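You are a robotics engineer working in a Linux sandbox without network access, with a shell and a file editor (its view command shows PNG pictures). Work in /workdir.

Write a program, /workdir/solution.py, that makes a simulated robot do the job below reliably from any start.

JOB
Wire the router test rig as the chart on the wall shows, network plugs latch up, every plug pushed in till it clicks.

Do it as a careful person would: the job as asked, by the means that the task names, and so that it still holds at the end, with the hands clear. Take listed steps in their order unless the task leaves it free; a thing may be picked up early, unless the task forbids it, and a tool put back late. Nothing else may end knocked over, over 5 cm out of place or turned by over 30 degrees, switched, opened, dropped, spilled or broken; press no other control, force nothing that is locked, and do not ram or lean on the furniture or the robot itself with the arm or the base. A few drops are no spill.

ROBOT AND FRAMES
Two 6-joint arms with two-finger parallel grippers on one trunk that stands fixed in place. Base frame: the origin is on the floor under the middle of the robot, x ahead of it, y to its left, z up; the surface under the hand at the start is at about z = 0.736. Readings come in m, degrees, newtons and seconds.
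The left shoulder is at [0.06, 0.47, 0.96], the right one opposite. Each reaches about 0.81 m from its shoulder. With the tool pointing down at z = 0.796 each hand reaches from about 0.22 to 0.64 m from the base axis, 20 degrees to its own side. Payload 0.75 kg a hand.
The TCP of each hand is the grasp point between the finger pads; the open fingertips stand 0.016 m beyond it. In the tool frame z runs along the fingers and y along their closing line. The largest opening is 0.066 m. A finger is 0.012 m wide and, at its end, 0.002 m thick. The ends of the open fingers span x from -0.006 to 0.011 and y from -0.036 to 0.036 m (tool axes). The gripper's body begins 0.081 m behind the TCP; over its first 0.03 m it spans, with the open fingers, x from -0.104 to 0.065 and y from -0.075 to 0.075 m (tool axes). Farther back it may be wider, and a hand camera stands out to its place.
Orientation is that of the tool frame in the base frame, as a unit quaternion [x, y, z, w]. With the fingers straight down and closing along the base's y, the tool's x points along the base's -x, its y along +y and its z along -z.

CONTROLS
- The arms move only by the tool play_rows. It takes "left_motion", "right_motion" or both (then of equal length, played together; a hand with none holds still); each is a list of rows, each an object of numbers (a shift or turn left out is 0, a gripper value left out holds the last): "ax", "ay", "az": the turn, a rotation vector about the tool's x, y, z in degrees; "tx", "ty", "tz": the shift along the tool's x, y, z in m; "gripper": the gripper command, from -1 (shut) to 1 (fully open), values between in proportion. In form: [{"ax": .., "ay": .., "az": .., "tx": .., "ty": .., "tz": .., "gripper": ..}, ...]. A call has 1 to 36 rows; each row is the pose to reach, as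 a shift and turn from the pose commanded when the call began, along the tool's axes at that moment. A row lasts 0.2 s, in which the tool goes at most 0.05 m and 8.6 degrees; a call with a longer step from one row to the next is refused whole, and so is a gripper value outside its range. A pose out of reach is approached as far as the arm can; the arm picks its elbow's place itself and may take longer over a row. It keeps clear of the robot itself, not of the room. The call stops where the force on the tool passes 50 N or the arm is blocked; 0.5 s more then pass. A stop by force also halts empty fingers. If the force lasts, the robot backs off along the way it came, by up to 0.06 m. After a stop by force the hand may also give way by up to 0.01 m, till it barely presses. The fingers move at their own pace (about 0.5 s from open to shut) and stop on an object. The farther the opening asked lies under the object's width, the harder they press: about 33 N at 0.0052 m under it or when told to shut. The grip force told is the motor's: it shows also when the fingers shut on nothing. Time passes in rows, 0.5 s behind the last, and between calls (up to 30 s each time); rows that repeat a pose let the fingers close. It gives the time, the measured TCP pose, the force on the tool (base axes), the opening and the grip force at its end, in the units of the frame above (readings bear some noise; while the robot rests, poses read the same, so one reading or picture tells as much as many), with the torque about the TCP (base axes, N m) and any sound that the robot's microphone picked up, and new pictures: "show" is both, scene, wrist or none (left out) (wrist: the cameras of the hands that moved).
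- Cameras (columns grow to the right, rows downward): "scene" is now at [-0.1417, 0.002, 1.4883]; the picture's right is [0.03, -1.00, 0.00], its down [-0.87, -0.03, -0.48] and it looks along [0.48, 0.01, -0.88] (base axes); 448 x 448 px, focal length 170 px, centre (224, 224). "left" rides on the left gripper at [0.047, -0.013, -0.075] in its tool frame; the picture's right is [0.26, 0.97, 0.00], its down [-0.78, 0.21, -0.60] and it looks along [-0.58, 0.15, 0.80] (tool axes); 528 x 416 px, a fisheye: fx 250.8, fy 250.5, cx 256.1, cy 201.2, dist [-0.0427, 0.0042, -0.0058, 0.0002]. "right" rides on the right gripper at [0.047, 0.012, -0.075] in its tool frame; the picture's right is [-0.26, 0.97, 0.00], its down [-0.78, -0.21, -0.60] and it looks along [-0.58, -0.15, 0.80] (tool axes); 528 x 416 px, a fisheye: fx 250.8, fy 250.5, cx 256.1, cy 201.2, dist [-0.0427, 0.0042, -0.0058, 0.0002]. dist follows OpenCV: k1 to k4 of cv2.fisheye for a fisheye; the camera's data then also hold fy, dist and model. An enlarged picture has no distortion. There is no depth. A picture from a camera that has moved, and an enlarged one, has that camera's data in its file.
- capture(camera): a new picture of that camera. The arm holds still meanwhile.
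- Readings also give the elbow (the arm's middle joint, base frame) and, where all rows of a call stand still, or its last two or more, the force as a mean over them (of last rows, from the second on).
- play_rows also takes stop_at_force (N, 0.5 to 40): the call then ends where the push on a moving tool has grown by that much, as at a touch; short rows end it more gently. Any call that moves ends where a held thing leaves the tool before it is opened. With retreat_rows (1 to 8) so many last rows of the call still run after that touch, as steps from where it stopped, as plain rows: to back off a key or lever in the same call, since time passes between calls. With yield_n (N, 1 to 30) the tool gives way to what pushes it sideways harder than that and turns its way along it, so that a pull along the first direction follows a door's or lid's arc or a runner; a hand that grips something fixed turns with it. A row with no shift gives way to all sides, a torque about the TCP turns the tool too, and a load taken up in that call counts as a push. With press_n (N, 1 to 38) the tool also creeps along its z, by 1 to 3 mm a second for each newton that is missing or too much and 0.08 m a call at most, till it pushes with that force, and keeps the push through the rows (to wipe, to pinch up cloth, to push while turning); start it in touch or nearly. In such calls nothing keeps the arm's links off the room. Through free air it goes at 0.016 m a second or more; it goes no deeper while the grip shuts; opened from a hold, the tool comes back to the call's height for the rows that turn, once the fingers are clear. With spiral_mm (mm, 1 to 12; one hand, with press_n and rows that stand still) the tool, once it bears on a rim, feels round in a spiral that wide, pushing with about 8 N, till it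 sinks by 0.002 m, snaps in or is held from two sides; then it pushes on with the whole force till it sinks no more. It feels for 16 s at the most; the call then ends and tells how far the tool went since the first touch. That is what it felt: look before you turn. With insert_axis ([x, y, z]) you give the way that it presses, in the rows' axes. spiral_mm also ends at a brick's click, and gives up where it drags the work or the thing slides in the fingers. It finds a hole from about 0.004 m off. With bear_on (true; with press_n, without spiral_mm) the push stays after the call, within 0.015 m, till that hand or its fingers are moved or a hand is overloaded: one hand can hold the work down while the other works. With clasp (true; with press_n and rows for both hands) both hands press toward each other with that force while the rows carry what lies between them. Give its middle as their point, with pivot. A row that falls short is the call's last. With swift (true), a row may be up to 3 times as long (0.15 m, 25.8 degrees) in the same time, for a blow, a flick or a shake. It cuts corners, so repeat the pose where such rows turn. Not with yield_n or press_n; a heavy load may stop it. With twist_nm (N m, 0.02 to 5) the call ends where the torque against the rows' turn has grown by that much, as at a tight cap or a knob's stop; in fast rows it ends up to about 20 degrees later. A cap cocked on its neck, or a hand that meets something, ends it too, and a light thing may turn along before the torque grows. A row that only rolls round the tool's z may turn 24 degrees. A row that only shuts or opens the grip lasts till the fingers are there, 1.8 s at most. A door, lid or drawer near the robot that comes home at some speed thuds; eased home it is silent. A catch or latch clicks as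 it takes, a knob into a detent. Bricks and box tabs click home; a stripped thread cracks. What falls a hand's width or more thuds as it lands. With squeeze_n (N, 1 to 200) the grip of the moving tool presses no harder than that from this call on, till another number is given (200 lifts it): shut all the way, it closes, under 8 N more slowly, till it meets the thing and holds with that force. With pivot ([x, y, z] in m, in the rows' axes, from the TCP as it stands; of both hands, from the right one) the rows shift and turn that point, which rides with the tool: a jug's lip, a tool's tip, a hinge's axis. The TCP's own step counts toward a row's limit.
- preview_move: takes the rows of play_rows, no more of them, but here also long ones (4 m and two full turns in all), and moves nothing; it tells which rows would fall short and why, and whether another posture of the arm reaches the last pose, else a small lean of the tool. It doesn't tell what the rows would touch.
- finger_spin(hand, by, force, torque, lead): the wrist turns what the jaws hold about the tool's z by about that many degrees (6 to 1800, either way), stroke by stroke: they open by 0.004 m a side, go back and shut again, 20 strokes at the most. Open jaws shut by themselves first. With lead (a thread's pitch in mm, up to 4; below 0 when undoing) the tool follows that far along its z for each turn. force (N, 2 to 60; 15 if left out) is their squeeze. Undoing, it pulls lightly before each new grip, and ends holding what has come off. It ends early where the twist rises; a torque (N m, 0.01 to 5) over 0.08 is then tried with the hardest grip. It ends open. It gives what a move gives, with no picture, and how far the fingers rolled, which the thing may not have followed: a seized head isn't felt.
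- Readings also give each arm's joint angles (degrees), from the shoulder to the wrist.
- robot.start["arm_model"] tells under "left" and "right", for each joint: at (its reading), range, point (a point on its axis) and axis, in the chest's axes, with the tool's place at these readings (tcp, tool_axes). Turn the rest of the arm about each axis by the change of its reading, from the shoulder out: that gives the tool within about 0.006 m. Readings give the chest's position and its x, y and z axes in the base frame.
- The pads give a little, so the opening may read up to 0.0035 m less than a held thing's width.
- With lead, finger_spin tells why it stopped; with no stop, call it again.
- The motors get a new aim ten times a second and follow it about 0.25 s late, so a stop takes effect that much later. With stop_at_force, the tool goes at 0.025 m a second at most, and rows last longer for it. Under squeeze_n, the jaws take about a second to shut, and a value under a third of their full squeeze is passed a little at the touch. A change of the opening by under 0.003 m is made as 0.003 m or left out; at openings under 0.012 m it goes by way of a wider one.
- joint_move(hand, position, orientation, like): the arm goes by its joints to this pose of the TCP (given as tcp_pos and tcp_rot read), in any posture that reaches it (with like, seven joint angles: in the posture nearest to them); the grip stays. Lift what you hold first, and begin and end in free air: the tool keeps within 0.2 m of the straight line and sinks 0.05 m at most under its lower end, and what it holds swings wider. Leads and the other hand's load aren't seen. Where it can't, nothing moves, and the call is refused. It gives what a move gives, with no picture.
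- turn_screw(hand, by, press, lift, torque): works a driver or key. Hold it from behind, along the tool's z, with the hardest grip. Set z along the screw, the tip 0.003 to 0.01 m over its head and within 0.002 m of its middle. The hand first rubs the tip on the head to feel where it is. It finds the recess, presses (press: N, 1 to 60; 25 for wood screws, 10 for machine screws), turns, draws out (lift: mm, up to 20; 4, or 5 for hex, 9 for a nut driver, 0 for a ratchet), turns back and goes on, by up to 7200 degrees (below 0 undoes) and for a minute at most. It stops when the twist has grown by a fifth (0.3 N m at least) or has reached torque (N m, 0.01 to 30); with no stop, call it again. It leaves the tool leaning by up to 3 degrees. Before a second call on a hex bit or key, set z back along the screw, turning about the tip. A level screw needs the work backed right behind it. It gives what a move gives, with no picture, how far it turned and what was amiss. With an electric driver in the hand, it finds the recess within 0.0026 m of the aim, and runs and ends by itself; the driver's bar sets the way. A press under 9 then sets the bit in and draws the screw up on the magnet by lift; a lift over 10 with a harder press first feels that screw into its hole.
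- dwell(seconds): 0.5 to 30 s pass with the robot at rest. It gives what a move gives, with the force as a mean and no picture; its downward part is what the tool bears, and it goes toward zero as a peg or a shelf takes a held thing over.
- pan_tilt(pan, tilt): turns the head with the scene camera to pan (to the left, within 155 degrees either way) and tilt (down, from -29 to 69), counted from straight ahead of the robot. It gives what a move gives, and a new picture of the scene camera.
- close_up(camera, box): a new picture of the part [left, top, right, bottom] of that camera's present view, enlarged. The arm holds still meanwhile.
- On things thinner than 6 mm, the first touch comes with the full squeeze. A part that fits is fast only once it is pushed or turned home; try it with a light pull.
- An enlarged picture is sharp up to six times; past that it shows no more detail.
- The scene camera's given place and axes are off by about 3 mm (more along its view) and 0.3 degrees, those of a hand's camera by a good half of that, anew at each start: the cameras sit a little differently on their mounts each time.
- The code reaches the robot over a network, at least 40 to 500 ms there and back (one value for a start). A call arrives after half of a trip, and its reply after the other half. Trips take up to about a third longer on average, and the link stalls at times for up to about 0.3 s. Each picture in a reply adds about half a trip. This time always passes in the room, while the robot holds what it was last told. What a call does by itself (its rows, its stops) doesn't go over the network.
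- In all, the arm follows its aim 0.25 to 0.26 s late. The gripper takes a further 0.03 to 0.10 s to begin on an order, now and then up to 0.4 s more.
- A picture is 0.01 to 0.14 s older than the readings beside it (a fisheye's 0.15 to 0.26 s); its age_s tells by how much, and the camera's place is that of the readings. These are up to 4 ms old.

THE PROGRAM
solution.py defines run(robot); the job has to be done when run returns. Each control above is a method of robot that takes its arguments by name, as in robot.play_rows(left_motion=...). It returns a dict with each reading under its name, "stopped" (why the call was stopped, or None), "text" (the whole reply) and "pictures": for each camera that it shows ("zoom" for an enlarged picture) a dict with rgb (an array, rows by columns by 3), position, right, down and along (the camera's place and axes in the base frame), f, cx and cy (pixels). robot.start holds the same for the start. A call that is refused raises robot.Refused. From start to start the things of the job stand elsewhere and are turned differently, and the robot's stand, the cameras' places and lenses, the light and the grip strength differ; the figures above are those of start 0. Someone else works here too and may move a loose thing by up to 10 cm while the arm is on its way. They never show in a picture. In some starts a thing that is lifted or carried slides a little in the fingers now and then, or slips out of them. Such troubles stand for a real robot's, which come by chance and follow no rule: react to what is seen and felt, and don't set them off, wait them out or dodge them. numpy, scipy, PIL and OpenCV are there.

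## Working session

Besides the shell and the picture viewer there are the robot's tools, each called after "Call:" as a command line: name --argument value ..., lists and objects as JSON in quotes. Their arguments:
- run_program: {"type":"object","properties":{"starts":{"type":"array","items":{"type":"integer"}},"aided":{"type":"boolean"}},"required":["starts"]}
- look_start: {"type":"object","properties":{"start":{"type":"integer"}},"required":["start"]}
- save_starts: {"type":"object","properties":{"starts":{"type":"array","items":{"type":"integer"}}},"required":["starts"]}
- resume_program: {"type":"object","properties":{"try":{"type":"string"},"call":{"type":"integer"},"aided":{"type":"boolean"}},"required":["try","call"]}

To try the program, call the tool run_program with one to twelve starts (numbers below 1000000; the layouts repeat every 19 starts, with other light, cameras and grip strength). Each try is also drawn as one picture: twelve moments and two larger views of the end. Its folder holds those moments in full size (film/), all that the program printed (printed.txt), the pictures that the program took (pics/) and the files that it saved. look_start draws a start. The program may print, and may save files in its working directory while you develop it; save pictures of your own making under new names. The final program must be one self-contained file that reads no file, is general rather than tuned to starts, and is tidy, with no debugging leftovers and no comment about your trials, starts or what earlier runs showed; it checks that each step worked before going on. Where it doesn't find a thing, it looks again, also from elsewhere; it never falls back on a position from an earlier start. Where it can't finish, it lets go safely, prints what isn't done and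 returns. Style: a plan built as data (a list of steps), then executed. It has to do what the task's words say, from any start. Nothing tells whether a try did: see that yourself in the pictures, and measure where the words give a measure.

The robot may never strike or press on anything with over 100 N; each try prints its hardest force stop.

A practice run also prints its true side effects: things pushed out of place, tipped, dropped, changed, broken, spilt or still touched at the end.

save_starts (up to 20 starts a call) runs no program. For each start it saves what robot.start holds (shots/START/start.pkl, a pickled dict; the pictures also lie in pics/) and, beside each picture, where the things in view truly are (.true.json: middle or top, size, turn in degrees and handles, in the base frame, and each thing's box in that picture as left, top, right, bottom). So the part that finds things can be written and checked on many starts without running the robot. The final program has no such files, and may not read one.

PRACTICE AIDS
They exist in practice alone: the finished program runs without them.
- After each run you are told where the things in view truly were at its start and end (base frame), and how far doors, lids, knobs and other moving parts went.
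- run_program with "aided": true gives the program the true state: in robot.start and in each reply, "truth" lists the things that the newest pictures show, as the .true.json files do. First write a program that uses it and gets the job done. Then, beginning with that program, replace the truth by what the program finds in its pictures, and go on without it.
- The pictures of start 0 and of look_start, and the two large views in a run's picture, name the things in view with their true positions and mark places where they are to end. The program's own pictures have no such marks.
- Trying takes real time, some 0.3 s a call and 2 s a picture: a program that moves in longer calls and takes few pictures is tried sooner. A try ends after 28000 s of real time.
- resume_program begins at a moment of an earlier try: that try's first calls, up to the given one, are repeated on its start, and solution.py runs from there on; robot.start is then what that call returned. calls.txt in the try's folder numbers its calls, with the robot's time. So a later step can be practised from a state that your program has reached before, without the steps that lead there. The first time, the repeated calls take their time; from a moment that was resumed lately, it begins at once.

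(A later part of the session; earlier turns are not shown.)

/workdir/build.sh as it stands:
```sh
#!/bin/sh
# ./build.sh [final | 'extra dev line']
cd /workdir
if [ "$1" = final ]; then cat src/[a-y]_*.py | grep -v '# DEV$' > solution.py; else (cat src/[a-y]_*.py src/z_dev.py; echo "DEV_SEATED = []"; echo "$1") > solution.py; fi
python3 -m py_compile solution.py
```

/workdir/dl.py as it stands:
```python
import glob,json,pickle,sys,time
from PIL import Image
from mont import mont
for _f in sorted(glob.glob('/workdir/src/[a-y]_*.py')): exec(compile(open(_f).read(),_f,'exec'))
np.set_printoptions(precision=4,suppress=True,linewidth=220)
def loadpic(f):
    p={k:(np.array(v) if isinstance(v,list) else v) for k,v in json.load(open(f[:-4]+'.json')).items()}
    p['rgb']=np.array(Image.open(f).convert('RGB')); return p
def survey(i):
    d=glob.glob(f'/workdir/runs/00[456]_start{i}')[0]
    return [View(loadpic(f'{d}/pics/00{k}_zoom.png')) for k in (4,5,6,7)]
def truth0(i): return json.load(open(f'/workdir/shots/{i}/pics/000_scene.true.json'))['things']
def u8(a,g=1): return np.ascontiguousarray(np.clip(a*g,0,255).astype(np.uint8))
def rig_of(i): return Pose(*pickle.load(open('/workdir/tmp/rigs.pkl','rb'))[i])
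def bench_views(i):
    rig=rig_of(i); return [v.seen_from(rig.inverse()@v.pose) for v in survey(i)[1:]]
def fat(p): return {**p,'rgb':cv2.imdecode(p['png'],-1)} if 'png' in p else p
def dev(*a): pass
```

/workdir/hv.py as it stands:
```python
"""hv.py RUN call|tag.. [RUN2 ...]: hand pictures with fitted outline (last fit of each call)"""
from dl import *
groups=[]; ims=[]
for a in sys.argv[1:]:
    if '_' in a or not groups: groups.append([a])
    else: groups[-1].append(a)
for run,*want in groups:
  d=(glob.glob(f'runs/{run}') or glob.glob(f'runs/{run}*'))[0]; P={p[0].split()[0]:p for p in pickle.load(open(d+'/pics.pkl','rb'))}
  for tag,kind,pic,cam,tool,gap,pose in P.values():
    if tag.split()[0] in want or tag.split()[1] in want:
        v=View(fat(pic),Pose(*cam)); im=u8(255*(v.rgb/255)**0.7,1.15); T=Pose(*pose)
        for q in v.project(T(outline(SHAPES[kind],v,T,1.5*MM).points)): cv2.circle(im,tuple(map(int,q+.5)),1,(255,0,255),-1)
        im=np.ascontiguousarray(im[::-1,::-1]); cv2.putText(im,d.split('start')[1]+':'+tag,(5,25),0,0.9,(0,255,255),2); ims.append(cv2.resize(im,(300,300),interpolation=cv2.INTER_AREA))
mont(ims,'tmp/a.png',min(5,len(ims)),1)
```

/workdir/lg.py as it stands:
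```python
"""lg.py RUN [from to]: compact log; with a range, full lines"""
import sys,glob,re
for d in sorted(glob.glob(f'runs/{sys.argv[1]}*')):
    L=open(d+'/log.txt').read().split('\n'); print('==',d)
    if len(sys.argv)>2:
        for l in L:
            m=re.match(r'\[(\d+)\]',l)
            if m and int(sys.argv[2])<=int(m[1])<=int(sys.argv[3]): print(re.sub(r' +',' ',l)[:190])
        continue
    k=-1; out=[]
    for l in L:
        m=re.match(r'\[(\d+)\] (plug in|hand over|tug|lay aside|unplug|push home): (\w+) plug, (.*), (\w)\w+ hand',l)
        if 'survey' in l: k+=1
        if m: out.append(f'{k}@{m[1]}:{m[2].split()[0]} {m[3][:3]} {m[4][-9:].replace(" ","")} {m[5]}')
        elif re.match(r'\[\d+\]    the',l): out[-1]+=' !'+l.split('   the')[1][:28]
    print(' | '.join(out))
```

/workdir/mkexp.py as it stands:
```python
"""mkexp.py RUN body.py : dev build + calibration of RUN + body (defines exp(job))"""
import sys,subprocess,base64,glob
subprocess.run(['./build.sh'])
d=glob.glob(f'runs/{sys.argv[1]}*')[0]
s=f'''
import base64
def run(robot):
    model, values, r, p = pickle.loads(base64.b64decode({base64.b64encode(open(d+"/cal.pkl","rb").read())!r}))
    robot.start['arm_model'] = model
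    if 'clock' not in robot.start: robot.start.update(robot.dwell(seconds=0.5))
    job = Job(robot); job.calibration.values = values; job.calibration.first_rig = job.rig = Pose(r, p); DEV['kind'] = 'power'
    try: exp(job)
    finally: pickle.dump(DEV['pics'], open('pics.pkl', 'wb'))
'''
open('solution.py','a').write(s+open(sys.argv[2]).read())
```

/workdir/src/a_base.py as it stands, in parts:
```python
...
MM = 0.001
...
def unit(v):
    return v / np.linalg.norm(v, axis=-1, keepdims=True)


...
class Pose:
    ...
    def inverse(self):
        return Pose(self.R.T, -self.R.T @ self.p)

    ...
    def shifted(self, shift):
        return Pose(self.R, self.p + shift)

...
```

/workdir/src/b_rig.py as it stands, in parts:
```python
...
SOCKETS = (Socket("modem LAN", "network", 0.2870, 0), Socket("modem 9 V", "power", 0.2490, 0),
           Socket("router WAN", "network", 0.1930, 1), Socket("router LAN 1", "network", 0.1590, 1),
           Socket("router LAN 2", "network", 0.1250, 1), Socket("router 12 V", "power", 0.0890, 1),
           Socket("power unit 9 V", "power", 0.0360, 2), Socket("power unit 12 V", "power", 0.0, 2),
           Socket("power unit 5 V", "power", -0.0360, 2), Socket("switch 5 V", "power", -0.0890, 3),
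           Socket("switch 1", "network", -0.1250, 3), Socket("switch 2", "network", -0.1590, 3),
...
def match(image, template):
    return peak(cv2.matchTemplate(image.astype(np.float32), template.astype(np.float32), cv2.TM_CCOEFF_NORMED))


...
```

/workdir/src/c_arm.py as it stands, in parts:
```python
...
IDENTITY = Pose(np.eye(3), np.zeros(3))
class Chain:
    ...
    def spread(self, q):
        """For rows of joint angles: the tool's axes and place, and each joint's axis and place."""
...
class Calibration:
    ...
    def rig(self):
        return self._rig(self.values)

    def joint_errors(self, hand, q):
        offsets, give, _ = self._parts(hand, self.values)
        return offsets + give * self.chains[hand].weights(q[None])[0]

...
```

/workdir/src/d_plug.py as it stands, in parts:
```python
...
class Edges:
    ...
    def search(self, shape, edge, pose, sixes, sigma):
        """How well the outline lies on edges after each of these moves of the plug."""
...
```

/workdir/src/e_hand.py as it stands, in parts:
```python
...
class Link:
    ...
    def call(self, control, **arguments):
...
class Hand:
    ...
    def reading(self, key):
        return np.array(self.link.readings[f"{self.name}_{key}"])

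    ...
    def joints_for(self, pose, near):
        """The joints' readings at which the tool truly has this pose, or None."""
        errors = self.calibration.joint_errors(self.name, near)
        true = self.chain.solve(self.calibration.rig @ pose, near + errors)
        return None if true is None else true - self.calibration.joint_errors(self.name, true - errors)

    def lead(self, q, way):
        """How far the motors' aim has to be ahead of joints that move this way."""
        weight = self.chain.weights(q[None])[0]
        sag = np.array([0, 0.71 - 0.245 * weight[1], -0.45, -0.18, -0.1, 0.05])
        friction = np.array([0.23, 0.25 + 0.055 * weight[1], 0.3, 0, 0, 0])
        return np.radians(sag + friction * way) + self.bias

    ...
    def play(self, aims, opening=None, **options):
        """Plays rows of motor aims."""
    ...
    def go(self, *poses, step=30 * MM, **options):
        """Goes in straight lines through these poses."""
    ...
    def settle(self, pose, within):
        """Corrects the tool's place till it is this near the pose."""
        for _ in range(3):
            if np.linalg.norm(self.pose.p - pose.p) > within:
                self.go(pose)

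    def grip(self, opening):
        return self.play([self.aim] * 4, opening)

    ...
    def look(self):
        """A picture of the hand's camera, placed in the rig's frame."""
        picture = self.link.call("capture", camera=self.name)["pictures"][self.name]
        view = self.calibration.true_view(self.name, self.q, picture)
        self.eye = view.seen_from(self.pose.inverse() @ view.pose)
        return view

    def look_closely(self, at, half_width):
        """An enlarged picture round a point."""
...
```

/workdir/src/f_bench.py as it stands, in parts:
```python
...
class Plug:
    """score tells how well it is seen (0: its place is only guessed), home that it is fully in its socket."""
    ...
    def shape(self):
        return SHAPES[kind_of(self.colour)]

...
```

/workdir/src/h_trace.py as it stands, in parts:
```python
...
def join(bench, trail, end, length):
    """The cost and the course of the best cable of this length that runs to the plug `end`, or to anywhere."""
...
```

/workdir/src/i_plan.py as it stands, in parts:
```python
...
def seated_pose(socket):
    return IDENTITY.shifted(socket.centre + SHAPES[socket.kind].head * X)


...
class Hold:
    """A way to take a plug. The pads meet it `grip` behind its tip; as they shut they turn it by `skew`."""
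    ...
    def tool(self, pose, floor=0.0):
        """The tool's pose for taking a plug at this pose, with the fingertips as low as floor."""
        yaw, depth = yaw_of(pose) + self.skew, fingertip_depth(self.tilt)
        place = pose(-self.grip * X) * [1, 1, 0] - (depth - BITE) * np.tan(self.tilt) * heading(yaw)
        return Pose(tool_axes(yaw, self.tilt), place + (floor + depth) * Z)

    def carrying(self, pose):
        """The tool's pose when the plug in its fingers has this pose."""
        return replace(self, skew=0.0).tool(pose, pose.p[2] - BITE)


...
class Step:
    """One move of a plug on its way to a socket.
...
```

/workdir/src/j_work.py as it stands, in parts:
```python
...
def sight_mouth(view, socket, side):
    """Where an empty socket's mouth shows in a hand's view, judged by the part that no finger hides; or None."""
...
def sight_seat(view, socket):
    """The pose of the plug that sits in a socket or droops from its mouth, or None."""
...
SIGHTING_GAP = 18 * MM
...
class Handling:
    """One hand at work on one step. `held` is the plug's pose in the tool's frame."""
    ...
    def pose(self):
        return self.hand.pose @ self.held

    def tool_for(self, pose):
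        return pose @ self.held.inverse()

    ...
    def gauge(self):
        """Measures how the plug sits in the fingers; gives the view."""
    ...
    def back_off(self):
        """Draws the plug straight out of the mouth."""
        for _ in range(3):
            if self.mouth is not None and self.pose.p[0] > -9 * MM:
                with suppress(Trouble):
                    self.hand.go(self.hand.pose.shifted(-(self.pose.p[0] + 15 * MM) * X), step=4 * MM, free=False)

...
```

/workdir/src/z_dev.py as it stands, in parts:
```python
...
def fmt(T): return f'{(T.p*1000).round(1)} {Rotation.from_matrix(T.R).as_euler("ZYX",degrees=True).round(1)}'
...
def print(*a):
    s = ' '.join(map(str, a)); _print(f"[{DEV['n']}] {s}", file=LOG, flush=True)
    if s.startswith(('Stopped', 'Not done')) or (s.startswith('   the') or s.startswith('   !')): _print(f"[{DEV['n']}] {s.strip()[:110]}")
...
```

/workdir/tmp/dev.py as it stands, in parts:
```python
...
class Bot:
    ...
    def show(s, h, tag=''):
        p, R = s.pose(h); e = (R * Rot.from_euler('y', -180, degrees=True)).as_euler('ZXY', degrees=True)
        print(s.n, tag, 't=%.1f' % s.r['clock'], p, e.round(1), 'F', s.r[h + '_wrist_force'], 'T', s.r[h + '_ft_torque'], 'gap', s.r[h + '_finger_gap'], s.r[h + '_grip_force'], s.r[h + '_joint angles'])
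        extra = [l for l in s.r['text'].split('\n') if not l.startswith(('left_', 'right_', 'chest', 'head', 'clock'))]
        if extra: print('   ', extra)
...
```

View /workdir/tmp/a.png

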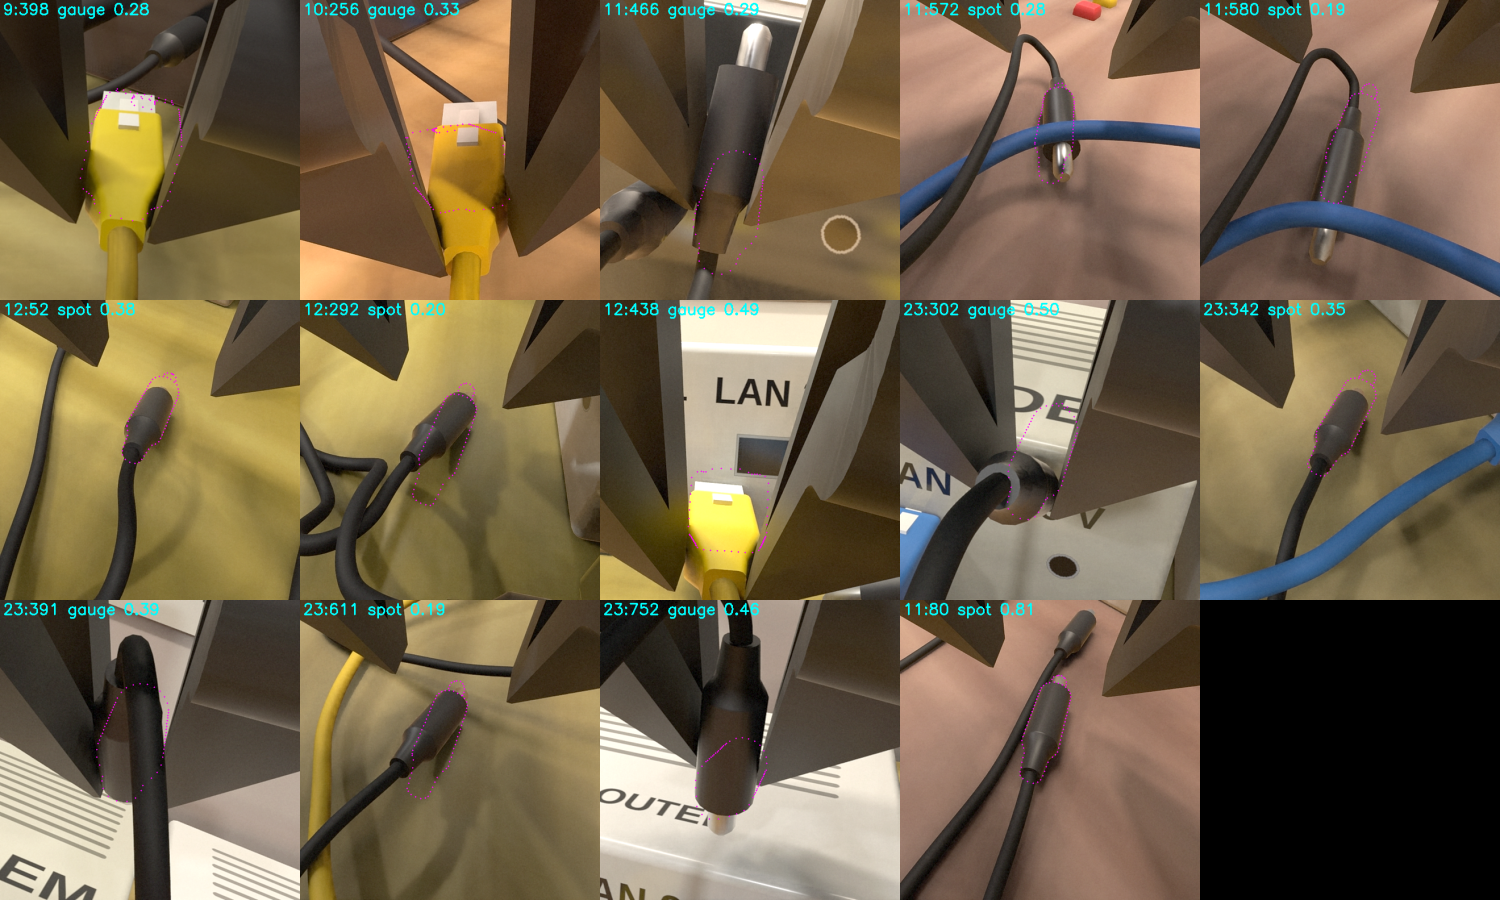

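```bash
cd /workdir && (python3 lg.py 022_start9 390 398; python3 lg.py 022_start10 243 256;  python3 lg.py 022_start11 423 466; python3 lg.py 022_start12 408 438; python3 lg.py 022_start23 279 302;  python3 lg.py 022_start23 368 391; python3 lg.py 022_start23 728 752) | grep -v "survey\|plug in:\|latch\|low " | sed 's/ \[(.*//' | cut -c1-130
```

```text
== runs/022_start9
[390] at [-69. -2.4 5.3] [48. 1.3 -0.2] tilt 25 skew -34 grip 28 open 40
[393] spot [-69.1 -2.5 5.1] [48.6 -0.5 0.5] share 0.93 gap 40.6
[396] shut [ 0.5 -0.2 -0.3] gap 13.5
[398] gauge [-65.2 -16.8 32.3] [16.8 -0.6 -0. ] share 0.22 gap 13.5
[398] gauge [-75.1 -16.6 36.3] [22.3 15.2 4. ] share 0.28 gap 13.5
[398] the plug can't be made out in the fingers
== runs/022_start10
[243] at [-87.8 -24. 5.4] [-52.4 1.1 0.3] tilt 18 skew 18 grip 28 open 33
[248] spot [-86.7 -23.7 4.5] [-52.2 0.3 -0.4] share 0.96 gap 32.8
[254] shut [-5. 3.4 -1. ] gap 13.2
[256] gauge [-92.9 -17.7 27.4] [-34.3 -0.4 8.7] share 0.26 gap 13.2
[256] gauge [-93.8 -12.1 21.7] [-28. 26.9 5. ] share 0.33 gap 13.2
[256] the plug can't be made out in the fingers
== runs/022_start11
[423] at [-21.3 -32.4 5.7] [ 2.1 -0.5 -0.1] tilt 32 skew 0 grip 22 open 21
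[428] spot [-25. -32. 3.1] [ 1.9 9.3 -0. ] share 0.82 gap 29.3
[434] shut [-4.7 -8.4 0.6] gap 9.7
[436] gauge [-36.7 -47.5 27.1] [ 2.8 5.2 -0.9] share 0.45 gap 9.7
[436] gauge [-33.9 -46.5 23.1] [ 6.5 20.2 0.4] share 0.84 gap 9.7
[439] gauge [-20.7 -34.9 28.2] [-1.5 -3.4 0.1] share 0.79 gap 9.7
[439] socket -1.00 [-0. -0.]
[439] held [-20.4 2.1 30.5] room 10.9
[446] press [-0.8 -0.4 -1.3] -> [ 6.5 -0.9 -14.5] None 
[447] press [ 6.5 -0.9 -14.5] -> [ 7.4 0.7 -15.6] None 
[448] press [ 7.4 0.7 -15.6] -> [ 8.9 0.9 -15.9] None 
[449] stop stopped in row 7 (left hand): the force on the tool passed its limit at 50 N (the readings are from after the stop); th
[451] gauge [ -8. -33.9 12.4] [-1.6 8.8 4.7] share 0.54 gap 9.4
[453] gauge [-19. -34.8 22.5] [0.3 1. 0.5] share 0.58 gap 9.4
[453] socket 0.18 [-1.4 -2.8]
[453] held [-20. 1.6 31.4] room 11.1
[460] press [ 1.4 -0.3 -1.1] -> [ 21.2 -19.9 -6.2] None : the force on the tool passed its limit a
[461] press [ 21.2 -19.9 -6.2] -> [ 20.9 -24.4 -7.6] None 
[462] press [ 20.9 -24.4 -7.6] -> [ 21.1 -23.7 -7.4] None 
[466] gauge [ 17.3 -13.9 43.4] [-0.3 -1.3 0. ] share 0.00 gap 9.4
[466] gauge [ 13.9 -13.4 38.1] [ -1. -15.1 0.2] share 0.29 gap 9.4
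[466] the plug can't be made out in the fingers
== runs/022_start12
[408] at [-13. -32.1 5.6] [21.8 0.7 -0.5] tilt 32 skew -34 grip 25 open 40
[413] spot [-11.5 -32.1 3.7] [22.1 -0.7 0.5] share 0.91 gap 40.6
[419] shut [-5.8 -5.4 -1.2] gap 12.7
[421] gauge [-16.7 -57.9 30.6] [-11.4 -0.8 -4. ] share 0.35 gap 12.7
[421] gauge [-19.6 -57.8 29. ] [-13.4 20.3 -5.3] share 0.62 gap 12.7
[424] gauge [-17.2 122.9 27.4] [-0.7 -0.1 1.5] share 0.70 gap 12.4
[424] socket -1.00 [-0. -0.]
[424] held [-27.5 0.4 33. ] room 13.6
[431] press [ 1. -1. -1.3] -> [ 4.2 -7.2 -2.9] None 
[432] press [ 4.2 -7.2 -2.9] -> [ 3.7 -6.7 1.5] None 
[436] gauge [ -0.3 133. 36.1] [ 0.1 -6. -5.1] share 0.37 gap 12.7
[436] gauge [-12.1 131.4 47.3] [ 0.7 -7. 0.2] share 0.84 gap 12.7
[438] gauge [-10.5 129. 32.4] [-0.1 -4.1 -4.7] share 0.28 gap 12.7
[438] gauge [ -7.7 132.1 10.3] [ 6.1 19.6 -1.1] share 0.49 gap 12.7
[438] the plug can't be made out in the fingers
== runs/022_start23
[279] at [-39.9 234.9 4.7] [8.3 1.7 0.1] tilt 18 skew 0 grip 22 open 25
[281] spot [-38.5 235.2 3.4] [ 7.4 1. -0. ] share 0.77 gap 31.8
[284] shut [ 1.3 -1.2 -0.7] gap 9.6
[286] gauge [-43.4 236.2 26.2] [ 7.9 0.4 -0.1] share 0.82 gap 9.6
[289] gauge [-18.2 249. 27.5] [ 0. -0.2 -0.5] share 0.79 gap 9.6
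[289] socket 0.88 [ 0.5 -0.1]
[289] held [-19.8 1.5 21. ] room 5.6
[296] press [ 1.4 -0.1 -0.5] -> [15. -0.2 -8.3] None : the force on the tool passed its limit a
[297] press [15. -0.2 -8.3] -> [12.3 -0.9 -3.8] None 
[298] press [12.3 -0.9 -3.8] -> [14.8 -0.5 4. ] None 
[302] gauge [ 18.5 257.4 58.9] [-1.2 -1.6 -0.2] share 0.17 gap 9.6
[302] gauge [ 25.2 257.8 54.7] [ 1.3 4.2 -0.3] share 0.50 gap 9.6
[302] the plug can't be made out in the fingers
== runs/022_start23
[368] at [-48.6 234.7 5.5] [23.7 -0.1 0.1] tilt 25 skew 0 grip 22 open 25
[370] spot [-46.4 235.5 2.7] [21. 3.9 -0. ] share 0.49 gap 32.2
[373] shut [ 1.5 1.7 -0.2] gap 9.6
[375] gauge [-53.2 239.1 29.9] [23.8 -0.5 -0.4] share 0.41 gap 9.6
[375] gauge [-50.3 240.6 25.1] [22.4 13.1 -0.3] share 0.80 gap 9.6
[378] gauge [-18.2 247.8 28.3] [ 0.3 0.5 -0.2] share 0.87 gap 9.6
[378] socket 0.80 [0.2 0.3]
[378] held [-16.5 0.9 25. ] room 4.8
[385] press [ 1.6 -0.4 -0.8] -> [17.7 -0.5 -8.4] None : the force on the tool passed its limit a
[386] press [17.7 -0.5 -8.4] -> [17.8 -0.1 -8.8] None 
[387] press [17.8 -0.1 -8.8] -> [17.1 -1. -8.3] None 
[391] gauge [ 18.1 236.2 114. ] [ -1.8 -7.5 -10.3] share 0.31 gap 9.6
[391] gauge [ 11.4 239.7 117.8] [ 5. -7.5 -11. ] share 0.39 gap 9.6
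[391] the plug can't be made out in the fingers
== runs/022_start23
[728] at [-110.6 92.3 4.8] [-20. 1.7 -0. ] tilt 40 skew 0 grip 22 open 25
[730] spot [-107.8 92.2 4.1] [-20.7 -0.4 0. ] share 0.71 gap 31.4
[734] shut [ 0.7 -4.5 1.3] gap 9.6
[736] gauge [-113. 89.7 28.9] [-21.1 0.1 -0.1] share 0.89 gap 9.6
[739] gauge [-16.5 36.7 29.3] [ 0.1 -2.7 -0.5] share 0.81 gap 9.6
[739] socket 0.50 [-0. 0.8]
[739] held [-12.7 0.9 28.1] room 3.8
[746] press [ 0.6 -0.3 -0.1] -> [15. -0.3 -5.6] None : it sank and bears again, or is held from
[747] press [15. -0.3 -5.6] -> [14.6 0.1 -3.5] None 
[748] press [14.6 0.1 -3.5] -> [14.8 -1.2 0.1] None 
[752] gauge [ 29. 106.8 79. ] [2.3 1.4 2. ] share 0.33 gap 9.2
[752] gauge [ 28.5 106.7 69.1] [ 2.6 13.1 2.3] share 0.46 gap 9.2
[752] the plug can't be made out in the fingers
```

```bash
cd /workdir && cat > ps.py <<'EOF'
"""ps.py RUN: first presses"""
import sys,glob,re
for d in sorted(glob.glob(f'runs/{sys.argv[1]}*')):
    out=[]; prev=''
    for l in open(d+'/log.txt'):
        m=re.match(r'\[(\d+)\] (plug in|push home): (\w+) plug, (.*), (\w)\w+ hand',l)
        if m: tag=m[3][:3].replace('bla','k').replace('blu','B').replace('gre','G').replace('yel','Y')+m[5]
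        m=re.search(r'press \[(.*?)\] -> \[(.*?)\] (\S+)(.*)',l)
        if m:
            a=[float(x) for x in m[2].split()]; s=f'{a[0]:.0f},{a[1]:.0f},{a[2]:.0f}'+('' if 'snap' in m[3] else '?')+('F' if 'limit' in m[4] else 'T' if not m[4].strip() else '')
            if 'press' in prev: out[-1]+='>'+s
            else: out.append(tag+' '+s)
        prev=l
    print(d[5:],' | '.join(out).replace('-0,','0,'))
EOF
python3 ps.py 022; grep -n "ff\|compl" src/z_exp.py old/*.py 2>/dev/null | head -10; ls old
```

```text
022_start10 kr 10,0,-2F | kr 10,0,-2 | Gr 9,0,-2?>10,1,-2?T>15,0,-2 | Gr 15,0,-2 | Yl 10,0,-2?>11,-1,-3?T>24,-5,11? | Yl 14,-1,-2 | Yr 14,1,-3 | kl 11,0,-3F | kl 10,-1,-2F | Bl 14,0,-4F | Bl 14,0,-2 | kl 10,0,-2 | kl 6,-1,-4?F>10,-1,-5F
022_start11 kl 10,0,-1 | kl 10,0,-1 | Gr 14,1,-1 | Gr 14,0,-1 | Bl 14,0,-3 | Bl 14,0,-2 | kl 10,0,-1 | Yr 14,1,-1 | Yl 14,0,-3F | kr 10,0,-2 | kl 6,-1,-14?T>7,1,-16?T>9,1,-16?T | kl 21,-20,-6?F>21,-24,-8?T>21,-24,-7?T | kr 11,1,-2F
022_start12 Gr 13,0,-3 | Gr 13,0,-2 | Bl 9,0,-2?>9,-2,-3?T>16,-1,-4 | Bl 14,0,-3 | kr 12,1,-5F | kl 10,0,-2F | kl 8,-1,-7?T>13,-1,-4 | Yr 13,1,-4 | Yl 4,-7,-3?T>4,-7,2?T | Yl 14,-1,-3 | kr 10,1,-2 | kr 10,0,-4 | kl 8,-1,-0?F>11,-1,-3F | kl 2,-22,-12?F | kl 1,-21,-12?F | kl 1,-21,-13?F
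022_start23 Gr 24,0,-6F | Gr 14,0,-3 | kl 12,0,-3 | kl 17,0,-6?F>16,-1,-7?T>16,-1,-5?T | kl 15,0,-6 | Bl 18,0,-6 | Bl 16,0,-8 | kl 15,0,-8?F>12,-1,-4?T>15,0,4?T | kl 11,0,-2F | kl 18,0,-8?F>18,0,-9?T>17,-1,-8?T | Yl 12,0,-1F | Yl 9,0,-3?>15,0,-4 | kl 16,-1,-10?F>15,-1,-9?F>14,-4,-8?T | kl 12,-1,-14?F>13,-1,-16?F>12,0,-16?F | kl 5,-1,-4?F>10,0,-3F | kl 12,0,-5?F>7,0,-7?F>4,-6,-3?F | kl 7,0,-4?>17,0,-4F | kl 15,0,-6?>15,0,-4?T>15,-1,0?T
022_start8 Bl 14,0,-2 | Bl 10,-1,-4?>14,-1,-5 | Gr 9,0,-3?>13,0,-4 | Gr 14,0,-3F | Gr 13,0,-1?T>13,1,-1?T>14,0,-0?T | Gr 13,1,-3?T>12,0,-2?T>13,0,-4?T | Gr 12,0,-2?T>12,0,-2?T>12,0,-2?T | Gr 0,3,-4?T | Gr 13,0,-2 | kl 10,0,-2 | kl 10,-1,-1F | kl 10,-1,-2 | kl 10,-1,-2F | Yr 13,0,-2 | Yl 12,0,-3 | kr 11,0,-4F | kr 12,0,-3F
022_start9 Bl 14,0,-3 | Bl 13,0,-2 | kl 10,0,-1 | kl 6,-1,-3?F>7,-1,-4?F>7,-1,-4?T | kl 10,-1,-2F | kr 10,0,-2 | kl 10,-1,-3F | Gr 14,0,-2 | Gr 14,1,-1 | Yr 10,0,-2?>13,0,-4
src_018
src_019
```

```bash
cd /workdir && cat > tmp/e2.py <<'EOF'
COMPLIANCE = np.radians([.85,.41,.28,.1,.05,0.0])
def aim_for(h, tool, at, F, way=0):
    q = h.joints_for(tool, h.q); rig = h.calibration.rig
    _, _, axes, points = (part[0] for part in h.chain.spread((q + h.calibration.joint_errors(h.name, q))[None]))
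    return q + h.lead(q, way) + COMPLIANCE * (np.cross(axes, rig(at) - points) @ (rig.R @ F))
def exp(job):
    h = job.hands[0]; s = SOCKETS[1]
    h.link.call('play_rows', left_motion=[{}]*1, press_n=1, insert_axis=(-X @ h.pose.R).tolist()); h.aim = h.q + h.lead(h.q, 0)
    h.look(); plug = Plug('black', seated_pose(s)); hold = Hold(h, np.radians(18), 0.0215)
    w = Handling(Step('plug in', plug, s, hold, 0), None); w.held = hold.carrying(IDENTITY).inverse()
    for rep in range(2):
        w.back_off(); w.gauge()
        for k in range(2): h.go(w.tool_for(IDENTITY.shifted(s.centre - (SIGHTING_GAP + (1-k)*5*MM) * X)), step=5 * MM)
        seen = sight_mouth(w.gauge(), s, h.side); w.mouth = s.centre if seen is None else seen
        for d in (-12, -8, -5, -2, 1, 3):
            h.go(w.tool_for(IDENTITY.shifted(w.mouth + d * MM * X)), free=d < 0)
            if d == -2: f0 = h.reading('wrist_force'); _print('bias', np.degrees(h.bias).round(2).tolist(), 'f0', f0, 'held', w.held.p*1000)
        _print('start', (w.pose.p - w.mouth)*1000)
        for F in (3, 6, 10, 15, 20, 25, 30, 35, 40):
            T = IDENTITY.shifted(w.mouth + (w.pose.p[0] + MM) * X); tool = w.tool_for(T)
            way = np.sign(h.joints_for(tool.shifted(5*MM*X), h.q) - h.joints_for(tool, h.q))
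            aim = aim_for(h, tool, T.p, F * X, way)
            r = h.play([*np.linspace(h.aim, aim, 4)[1:], aim, aim])
            _print(F, fmt(w.pose.shifted(-w.mouth)), h.reading('wrist_force') - f0, r.get('heard'), str(r['stopped'])[28:70], f'{h.gap*1000:.1f}')
            if r.get('heard') or r['stopped']: break
        if not r['stopped']:
            aim = aim_for(h, w.tool_for(IDENTITY.shifted(w.mouth + w.pose.p[0] * X)), T.p, 0 * X)
            h.play([*np.linspace(h.aim, aim, 8)[1:], aim]); _print('eased', fmt(w.pose.shifted(-w.mouth)), h.reading('wrist_force') - f0)
        w.gauge(); _print('gauged', fmt(w.pose.shifted(-w.mouth)))
EOF
python3 mkexp.py 022_start23 tmp/e2.py
```

```text
(no output)
```

Call:
resume_program --try "022_start23" --call 288

```text
start 23: the program crashed; ended at 671 s after 22 calls; force stops 3, the hardest at 50 N; side effects: rig lead a is still touched; picture: runs/023_start23/film.png
truly, at the start (base frame, m): blue network lead middle [0.384, 0.402, 0.738]; blue network plug middle [0.364, 0.474, 0.741], turned -4.0 degrees; blue network plug middle [0.458, 0.444, 0.741], turned -78.0 degrees; yellow network lead middle [0.3, 0.11, 0.738]; yellow network plug middle [0.409, 0.132, 0.741], turned -89.0 degrees; yellow network plug middle [0.397, 0.063, 0.741], turned -103.0 degrees; green network lead middle [0.389, -0.051, 0.74]; green network plug middle [0.444, -0.107, 0.741], turned -151.0 degrees; green network plug middle [0.402, -0.126, 0.741], turned -153.0 degrees; power lead middle [0.324, 0.241, 0.737]; power plug middle [0.42, 0.242, 0.74], turned -100.0 degrees; power plug middle [0.414, 0.205, 0.74], turned -99.0 degrees; power lead middle [0.354, 0.298, 0.737]; power plug middle [0.448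, 0.311, 0.74], turned -93.0 degrees; power plug middle [0.446, 0.259, 0.74], turned -106.0 degrees; power lead middle [0.331, -0.014, 0.738]
truly, at the end (base frame, m): blue network lead middle [0.421, 0.353, 0.761]; blue network plug middle [0.489, 0.405, 0.765], turned -85.0 degrees; blue network plug middle [0.495, 0.312, 0.765], turned -88.0 degrees; yellow network lead middle [0.3, 0.11, 0.738]; yellow network plug middle [0.409, 0.132, 0.741], turned -90.0 degrees; yellow network plug middle [0.397, 0.063, 0.741], turned -103.0 degrees; green network lead middle [0.447, -0.116, 0.758]; green network plug middle [0.518, -0.074, 0.765], turned -86.0 degrees; power lead middle [0.409, 0.157, 0.751]; power plug middle [0.499, 0.207, 0.765], turned -87.0 degrees; power plug middle [0.504, 0.118, 0.765], turned -87.0 degrees; power lead middle [0.387, 0.337, 0.752]; power plug middle [0.485, 0.366, 0.776], turned -86.0 degrees; power plug middle [0.449, 0.249, 0.741], turned -126.0 degrees; power lead middle [0.331, -0.014, 0.738]; power plug middle [0.417, -0.001, 0.742], turned -92.0 degrees
bias [0.19, -0.43, 0.29, 0.18, 0.02, -0.53] f0 [-7.6  0.7  3.2] held [-20.   1.  21.]
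start [ 1.5  0.3 -0.6]
3 [ 1.9  0.3 -0.5] [0.1 0.3 0.1] [-3.1  0.1 -1.8] None  9.6
6 [ 2.   0.4 -0.3] [0.2 0.4 0.2] [-1.1 -0.8 -3. ] None  9.6
10 [ 2.2  0.7 -0.3] [0.4 0.5 0.2] [-7.3 -0.3 -5.4] None  9.6
15 [3.8 0.3 1.3] [0.7 0.4 0.1] [-8.2 -0.8 -6.7] None  9.6
20 [5.4 0.4 2.3] [0.7 0.6 0.1] [-16.2  -1.3  -7.4] None  9.6
25 [5.6 0.5 2.9] [0.8 0.8 0.1] [-20.9  -2.2  -8.8] None  9.6
30 [7.1 0.8 4.2] [1.3 0.6 0. ] [-22.5  -2.3  -6.9] None  9.6
35 [18.9  0.7 11.4] [ 1.5 -0.8 -0.2] [-10.9  -7.5  -6.4] None  9.2
40 [18.2  0.9 12. ] [ 1.2  0.5 -0. ] [ 5.8 -0.5  0.2] None : the force on the tool passed its limit a 9.2
Traceback (most recent call last):
  File "solution.py", line 2170, in run
    try: exp(job)
         ~~~^^^^^
  File "solution.py", line 2200, in exp
    w.gauge(); _print('gauged', fmt(w.pose.shifted(-w.mouth)))
    ~~~~~~~^^
  File "solution.py", line 1741, in gauge
    raise Trouble("the plug can't be made out in the fingers")
<run_path>.Trouble: the plug can't be made out in the fingers
```

```bash
cd /workdir && cat > tmp/e3.py <<'EOF'
COMPLIANCE = np.radians([.85,.41,.28,.1,.05,0.0])
def compliance(h):
    _, p, axes, points = (part[0] for part in h.chain.spread(h.q[None]))
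    J = h.calibration.rig.R.T @ np.cross(axes, p - points).T
    return J @ np.diag(COMPLIANCE) @ J.T
def exp(job):
    h = job.hands[0]; s = SOCKETS[1]
    h.link.call('play_rows', left_motion=[{}]*1, press_n=1, insert_axis=(-X @ h.pose.R).tolist()); h.aim = h.q + h.lead(h.q, 0)
    h.look(); plug = Plug('black', seated_pose(s)); hold = Hold(h, np.radians(18), 0.0215)
    w = Handling(Step('plug in', plug, s, hold, 0), None); w.held = hold.carrying(IDENTITY).inverse()
    C = compliance(h); _print('C', (C*1000).round(2).tolist(), 'Kx', np.linalg.inv(C)[0]/1000)
    def press(F, sp, ax=X):
        b = w.pose.p - w.mouth; t = h.link.readings['clock']
        r = h.play([h.aim] * 5, press_n=F, spiral_mm=sp, insert_axis=(unit(ax) @ h.pose.R).tolist())
        _print(' press', F, b*1000, '->', (w.pose.p - w.mouth)*1000, r.get('heard'), str(r['stopped'])[30:60], round(r['clock'] - t, 1), h.reading('wrist_force'), h.reading('grip_force')); return r.get('heard')
    def seat():
        h.grip(0.022); p = sight_seat(h.look_closely(s.centre - 15 * MM * X, 0.035), s); _print(' seat', p and fmt(p.shifted(-s.centre)), 'hand', (w.pose.p - s.centre)*1000); return p
    def regrip(p, grip, bite):
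        tool = replace(hold, grip=grip).tool(p, p(-grip * X)[2] - bite); h.go(tool.shifted(-3*MM*X), step=5*MM); h.go(tool); h.settle(tool, 1*MM); h.grip(0); w.held = h.pose.inverse() @ p; _print(' regrip', (h.pose.p - tool.p)*1000, h.gap)
    for name in ('low', 'up', 'plain24', 'upside'):
        _print(name); w.back_off(); w.gauge()
        for k in range(2): h.go(w.tool_for(IDENTITY.shifted(s.centre - (SIGHTING_GAP + (1-k)*5*MM) * X)), step=5 * MM)
        seen = sight_mouth(w.gauge(), s, h.side); w.mouth = s.centre if seen is None else seen
        for d in (-12, -8, -5, -2, 1, 3): h.go(w.tool_for(IDENTITY.shifted(w.mouth + d * MM * X)), free=d < 0)
        ok = press(*{'low': (12, 3), 'up': (34, 3, np.array([1, 0, 0.3])), 'plain24': (24, 3), 'upside': (34, 3, np.array([1, 0.5*C[1,0]/C[0,0], 0.2]))}[name])
        p = seat()
        if not ok:
            regrip(p, 40*MM, 9*MM); ok = press(34, 3) or press(36, 6); p = seat()
        regrip(p, 21.5*MM, 4.5*MM)
EOF
python3 mkexp.py 022_start23 tmp/e3.py
```

```text
(no output)
```

Call:
resume_program --try "022_start23" --call 288

```text
start 23: the program ran to its end; ended at 785 s after 82 calls; force stops 0; side effects: rig lead a is still touched; picture: runs/024_start23/film.png
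truly, at the start (base frame, m): blue network lead middle [0.384, 0.402, 0.738]; blue network plug middle [0.364, 0.474, 0.741], turned -4.0 degrees; blue network plug middle [0.458, 0.444, 0.741], turned -78.0 degrees; yellow network lead middle [0.3, 0.11, 0.738]; yellow network plug middle [0.409, 0.132, 0.741], turned -89.0 degrees; yellow network plug middle [0.397, 0.063, 0.741], turned -103.0 degrees; green network lead middle [0.389, -0.051, 0.74]; green network plug middle [0.444, -0.107, 0.741], turned -151.0 degrees; green network plug middle [0.402, -0.126, 0.741], turned -153.0 degrees; power lead middle [0.324, 0.241, 0.737]; power plug middle [0.42, 0.242, 0.74], turned -100.0 degrees; power plug middle [0.414, 0.205, 0.74], turned -99.0 degrees; power lead middle [0.354, 0.298, 0.737]; power plug middle [0.448, 0.311, 0.74], turned -93.0 degrees; power plug middle [0.446, 0.259, 0.74], turned -106.0 degrees; power lead middle [0.331, -0.014, 0.738]
truly, at the end (base frame, m): blue network lead middle [0.421, 0.352, 0.757]; blue network plug middle [0.489, 0.404, 0.765], turned -85.0 degrees; blue network plug middle [0.495, 0.312, 0.765], turned -88.0 degrees; yellow network lead middle [0.3, 0.11, 0.738]; yellow network plug middle [0.409, 0.132, 0.741], turned -90.0 degrees; yellow network plug middle [0.397, 0.063, 0.741], turned -103.0 degrees; green network lead middle [0.447, -0.116, 0.758]; green network plug middle [0.518, -0.074, 0.765], turned -86.0 degrees; power lead middle [0.409, 0.157, 0.751]; power plug middle [0.499, 0.207, 0.765], turned -87.0 degrees; power plug middle [0.504, 0.118, 0.765], turned -87.0 degrees; power lead middle [0.381, 0.345, 0.743]; power plug middle [0.49, 0.367, 0.765], turned -88.0 degrees; power plug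 middle [0.442, 0.26, 0.741], turned -124.0 degrees; power lead middle [0.331, -0.014, 0.738]; power plug middle [0.417, -0.001, 0.742], turned -92.0 degrees
C [[1.28, 0.31, 0.97], [0.31, 2.41, -0.37], [0.97, -0.37, 1.45]] Kx [ 2.1 -0.5 -1.5]
low
 press 12 [ 1.  -0.2 -0.4] -> [11.  -0.3 -3.6] snap it sank and bears again, or is 12.8 [-0.8 -0.9  0.2] 33.1
 seat [ 9.3  0.3 -0.3] [-0.1 -0.2  0.2] hand [12.3 -0.5 -3.1]
 regrip [-0.1 -1.2 -0. ] 0.0096
up
 press 34 [ 1.9 -0.1 -1.2] -> [15.3 -0.5 -3.9] snap it sank and bears again, or is 5.7 [ 1.6 -0.3  4. ] 32.7
 seat [ 9.8  0.3 -0.6] [-0.3  0.5  0.4] hand [15.7 -1.3 -4.8]
 regrip [ 0.  -1.1  0.9] 0.0096
plain24
 press 24 [ 1.8  0.3 -0.9] -> [16.2  0.  -7.4] None it sank and bears again, or is 9.2 [-6.2  0.8  0.1] 33.7
 seat [ 2.4 -0.2 -0.5] [1.4 0.5 0.3] hand [15.6 -0.3 -7.5]
 regrip [-0.3 -1.7 -0.4] 0.0052
 press 34 [ 2.4 -0.1 -0.5] -> [7.9 0.2 0.3] snap it sank and bears again, or is 10.0 [ 2.6 -0.2 -1.3] 32.9
 seat [10.9 -0.3  0. ] [ 0.1  0.3 -0.1] hand [ 9.  -0.4  0.8]
 regrip [-0.  -0.4 -0.5] 0.0096
upside
 press 34 [ 1.3 -0.8 -0.9] -> [11.2 -1.3 -3. ] snap it sank and bears again, or is 5.7 [ 0.6 -1.1  2.9] 33.2
 seat [10.3 -0.4 -0.3] [-0.8  0.1  0.1] hand [12.8 -0.4 -1.3]
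 regrip [ 0.1 -0.6 -0.9] 0.0096
```

```bash
cd /workdir
cat > tmp/e4.py <<'EOF'
def cycles(job, hi, k, colour, tilt, variants, n):
    h = job.hands[hi]; s = SOCKETS[k]; DEV['kind'] = s.kind
    h.link.call('play_rows', **{h.name + '_motion': [{}]}, press_n=1, insert_axis=(-X @ h.pose.R).tolist()); h.aim = h.q + h.lead(h.q, 0)
    h.look(); plug = Plug(colour, seated_pose(s)); hold = Hold(h, np.radians(tilt), plug.shape.grip)
    w = Handling(Step('plug in', plug, s, hold, 0), None); w.held = hold.carrying(IDENTITY).inverse(); out = []
    v = lambda a: ','.join(f'{x:.1f}' for x in a * 1000)
    def press(F, sp, ax=X):
        t = h.link.readings['clock']
        r = h.play([h.aim] * 5, press_n=F, spiral_mm=sp, insert_axis=(unit(ax) @ h.pose.R).tolist()); st = str(r['stopped'])
        out.append(f"{F}N>{v(w.pose.p - w.mouth)} {'SNAP' if r.get('heard') else ''}{'F' if 'limit' in st else 'T' if st == 'None' else ''} {r['clock'] - t:.0f}s"); return r.get('heard')
    def seat():
        h.grip(0.024); p = sight_seat(h.look_closely(s.centre - 15 * MM * X, 0.035), s); out.append(f"seat {p and round(p.p[0]*1000,1)}"); return p
    def regrip(p, grip, bite):
        tool = replace(hold, grip=grip).tool(p, p(-grip * X)[2] - bite); h.go(tool.shifted(-3*MM*X), step=5*MM); h.go(tool); h.settle(tool, 1*MM); h.grip(0); w.held = h.pose.inverse() @ p
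    for F, up, sp in variants * n:
        w.back_off(); w.gauge()
        for j in range(2): h.go(w.tool_for(IDENTITY.shifted(s.centre - (SIGHTING_GAP + (1-j)*5*MM) * X)), step=5 * MM)
        seen = sight_mouth(w.gauge(), s, h.side); w.mouth = s.centre if seen is None else seen
        for d in (-12, -8, -5, -2, 1, 3): h.go(w.tool_for(IDENTITY.shifted(w.mouth + d * MM * X)), free=d < 0)
        out.append(f'up{up} sp{sp} {v(w.pose.p - w.mouth)}'); ax = X + up * Z
        ok = press(F, sp, ax) or press(F + 7, 5, ax); p = seat()
        if not ok:
            regrip(p, plug.shape.neck - MM, 9*MM); out.append('neck'); ok = press(20, 3) or press(32, 6); p = seat()
        _print(' '.join(out)); out.clear()
        regrip(p, plug.shape.grip, 4.8*MM)
EOF
(cat tmp/e4.py; echo "def exp(job): cycles(job, 0, 1, 'black', 18, [(12,0,3),(12,0.3,3),(8,0,3),(12,0.3,5)], 3)") > tmp/e5.py; python3 mkexp.py 022_start23 tmp/e5.py
```

```text
(no output)
```

Call:
resume_program --try "022_start23" --call 288

```text
start 23: the program crashed; ended at 917 s after 149 calls; force stops 0; side effects: none; picture: runs/025_start23/film.png
truly, at the start (base frame, m): blue network lead middle [0.384, 0.402, 0.738]; blue network plug middle [0.364, 0.474, 0.741], turned -4.0 degrees; blue network plug middle [0.458, 0.444, 0.741], turned -78.0 degrees; yellow network lead middle [0.3, 0.11, 0.738]; yellow network plug middle [0.409, 0.132, 0.741], turned -89.0 degrees; yellow network plug middle [0.397, 0.063, 0.741], turned -103.0 degrees; green network lead middle [0.389, -0.051, 0.74]; green network plug middle [0.444, -0.107, 0.741], turned -151.0 degrees; green network plug middle [0.402, -0.126, 0.741], turned -153.0 degrees; power lead middle [0.324, 0.241, 0.737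]; power plug middle [0.42, 0.242, 0.74], turned -100.0 degrees; power plug middle [0.414, 0.205, 0.74], turned -99.0 degrees; power lead middle [0.354, 0.298, 0.737]; power plug middle [0.448, 0.311, 0.74], turned -93.0 degrees; power plug middle [0.446, 0.259, 0.74], turned -106.0 degrees; power lead middle [0.331, -0.014, 0.738]
truly, at the end (base frame, m): blue network lead middle [0.421, 0.352, 0.757]; blue network plug middle [0.489, 0.404, 0.765], turned -84.0 degrees; blue network plug middle [0.495, 0.312, 0.765], turned -89.0 degrees; yellow network lead middle [0.3, 0.11, 0.738]; yellow network plug middle [0.409, 0.132, 0.741], turned -90.0 degrees; yellow network plug middle [0.397, 0.063, 0.741], turned -103.0 degrees; green network lead middle [0.447, -0.116, 0.758]; green network plug middle [0.518, -0.074, 0.765], turned -86.0 degrees; power lead middle [0.409, 0.157, 0.751]; power plug middle [0.499, 0.207, 0.765], turned -87.0 degrees; power plug middle [0.504, 0.118, 0.765], turned -87.0 degrees; power lead middle [0.381, 0.347, 0.742]; power plug middle [0.489, 0.367, 0.764], turned -88.0 degrees; power plug middle [0.443, 0.265, 0.741], turned -123.0 degrees; power lead middle [0.331, -0.014, 0.738]; power plug middle [0.417, -0.001, 0.742], turned -92.0 degrees
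up0 sp3 1.1,-0.2,-0.6 12N>11.1,-0.4,-2.6 SNAP 12s seat 10.2
up0.3 sp3 1.3,0.3,-0.8 12N>10.7,0.2,-1.5 SNAP 12s seat 10.8
up0 sp3 1.8,-0.3,-1.0 8N>10.6,-0.1,-5.3  11s 15N>12.0,-0.5,-6.4 SNAP 6s seat 9.2
up0.3 sp5 1.8,-0.0,-0.3 12N>10.9,-0.0,-2.0 SNAP 11s seat 10.6
up0 sp3 1.8,-0.2,-0.8 12N>10.7,-0.3,-2.5 SNAP 11s seat 9.6
up0.3 sp3 1.7,-0.1,-0.5 12N>11.1,-0.5,-1.2 SNAP 12s seat 10.8
up0 sp3 1.8,-0.1,-0.3 8N>10.8,-0.0,-1.6 SNAP 10s seat 10.7
up0.3 sp5 1.5,-0.1,-0.7 12N>11.0,-0.4,-1.1 SNAP 11s seat 10.9
Traceback (most recent call last):
  File "solution.py", line 2170, in run
    try: exp(job)
         ~~~^^^^^
  File "solution.py", line 2197, in exp
    def exp(job): cycles(job, 0, 1, 'black', 18, [(12,0,3),(12,0.3,3),(8,0,3),(12,0.3,5)], 3)
                  ~~~~~~^^^^^^^^^^^^^^^^^^^^^^^^^^^^^^^^^^^^^^^^^^^^^^^^^^^^^^^^^^^^^^^^^^^^^
  File "solution.py", line 2187, in cycles
    w.back_off(); w.gauge()
                  ~~~~~~~^^
  File "solution.py", line 1731, in gauge
    self.check_grip()
    ~~~~~~~~~~~~~~~^^
  File "solution.py", line 1713, in check_grip
    raise Trouble(f"the fingers stand {self.hand.gap / MM:.1f} mm apart, so they don't hold the plug")
<run_path>.Trouble: the fingers stand 0.0 mm apart, so they don't hold the plug
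```

```bash
cd /workdir && python3 lg.py 022_start10 104 130 | cut -c1-110 | sed -n '4,14p'; (cat tmp/e4.py; echo "def exp(job): cycles(job, 1, 13, 'green', 25, [(12,0,3),(12,0.3,3),(16,0.3,3),(12,0.3,5)], 2)") > tmp/e5.py; python3 mkexp.py 022_start10 tmp/e5.py; python3 lg.py 022_start8 133 175 | grep "press\|seat\|held" | cut -c1-120; python3 hv.py 022_start8 156 165 175 193 212
```

```text
[104] at [-107.2 -267.3 5.7] [-25. 0.5 -0.2] tilt 25 skew 0 grip 25 open 28 [(13, 'p', 1.1), (12, 'p', 1.6), (
[106] spot [-106.2 -267.6 5.6] [-24.8 -0.4 -0.1] share 0.87 gap 31.6
[109] low [-0.5 0.4 0.4] force [-8.5 -5.4 17.6]
[110] shut [-1.5 -2. 0.5] gap 12.8
[112] gauge [-113.1 -269.9 28.8] [-26.4 0.1 0.1] share 0.94 gap 12.8
[112] latch 0.29
[115] gauge [ -18. -268.8 28.1] [ 0.3 -0.1 -0.5] share 0.92 gap 12.8
[115] socket 0.82 [0.2 0.6]
[115] held [-22.6 -0.1 24.2] room 5.4
[122] press [2.9 0. 0.1] -> [ 9.2 -0.2 -2. ] None ): it sank and bears again, or is held fro
[123] press [ 9.2 -0.2 -2. ] -> [10. 1.2 -2.4] None 
[146] held [-21.2 -0.1 25.1] room 4.6
[153] press [ 2. -0.5 -0.9] -> [13.8 -0.3 -3. ] snap ): the force on the tool passed its limit 
[156] seat [-2.2 -0.9 0.2] [ 0.1 -0.2 -0.4] share 0.93 13
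[164] seat [-0.2 -0.1 0.6] [ 0.2 -0.4 -0. ] share 0.92 13
[170] press [12.9 -0.1 0.5] -> [13.3 0.5 -0.9] None 
[171] press [13.3 0.5 -0.9] -> [13. 0.9 -0.7] None 
[172] press [13. 0.9 -0.7] -> [14. -0.3 -0.1] None 
[175] seat [-0.7 -0.7 0.2] [0.8 0.4 0.5] share 0.81 13
```

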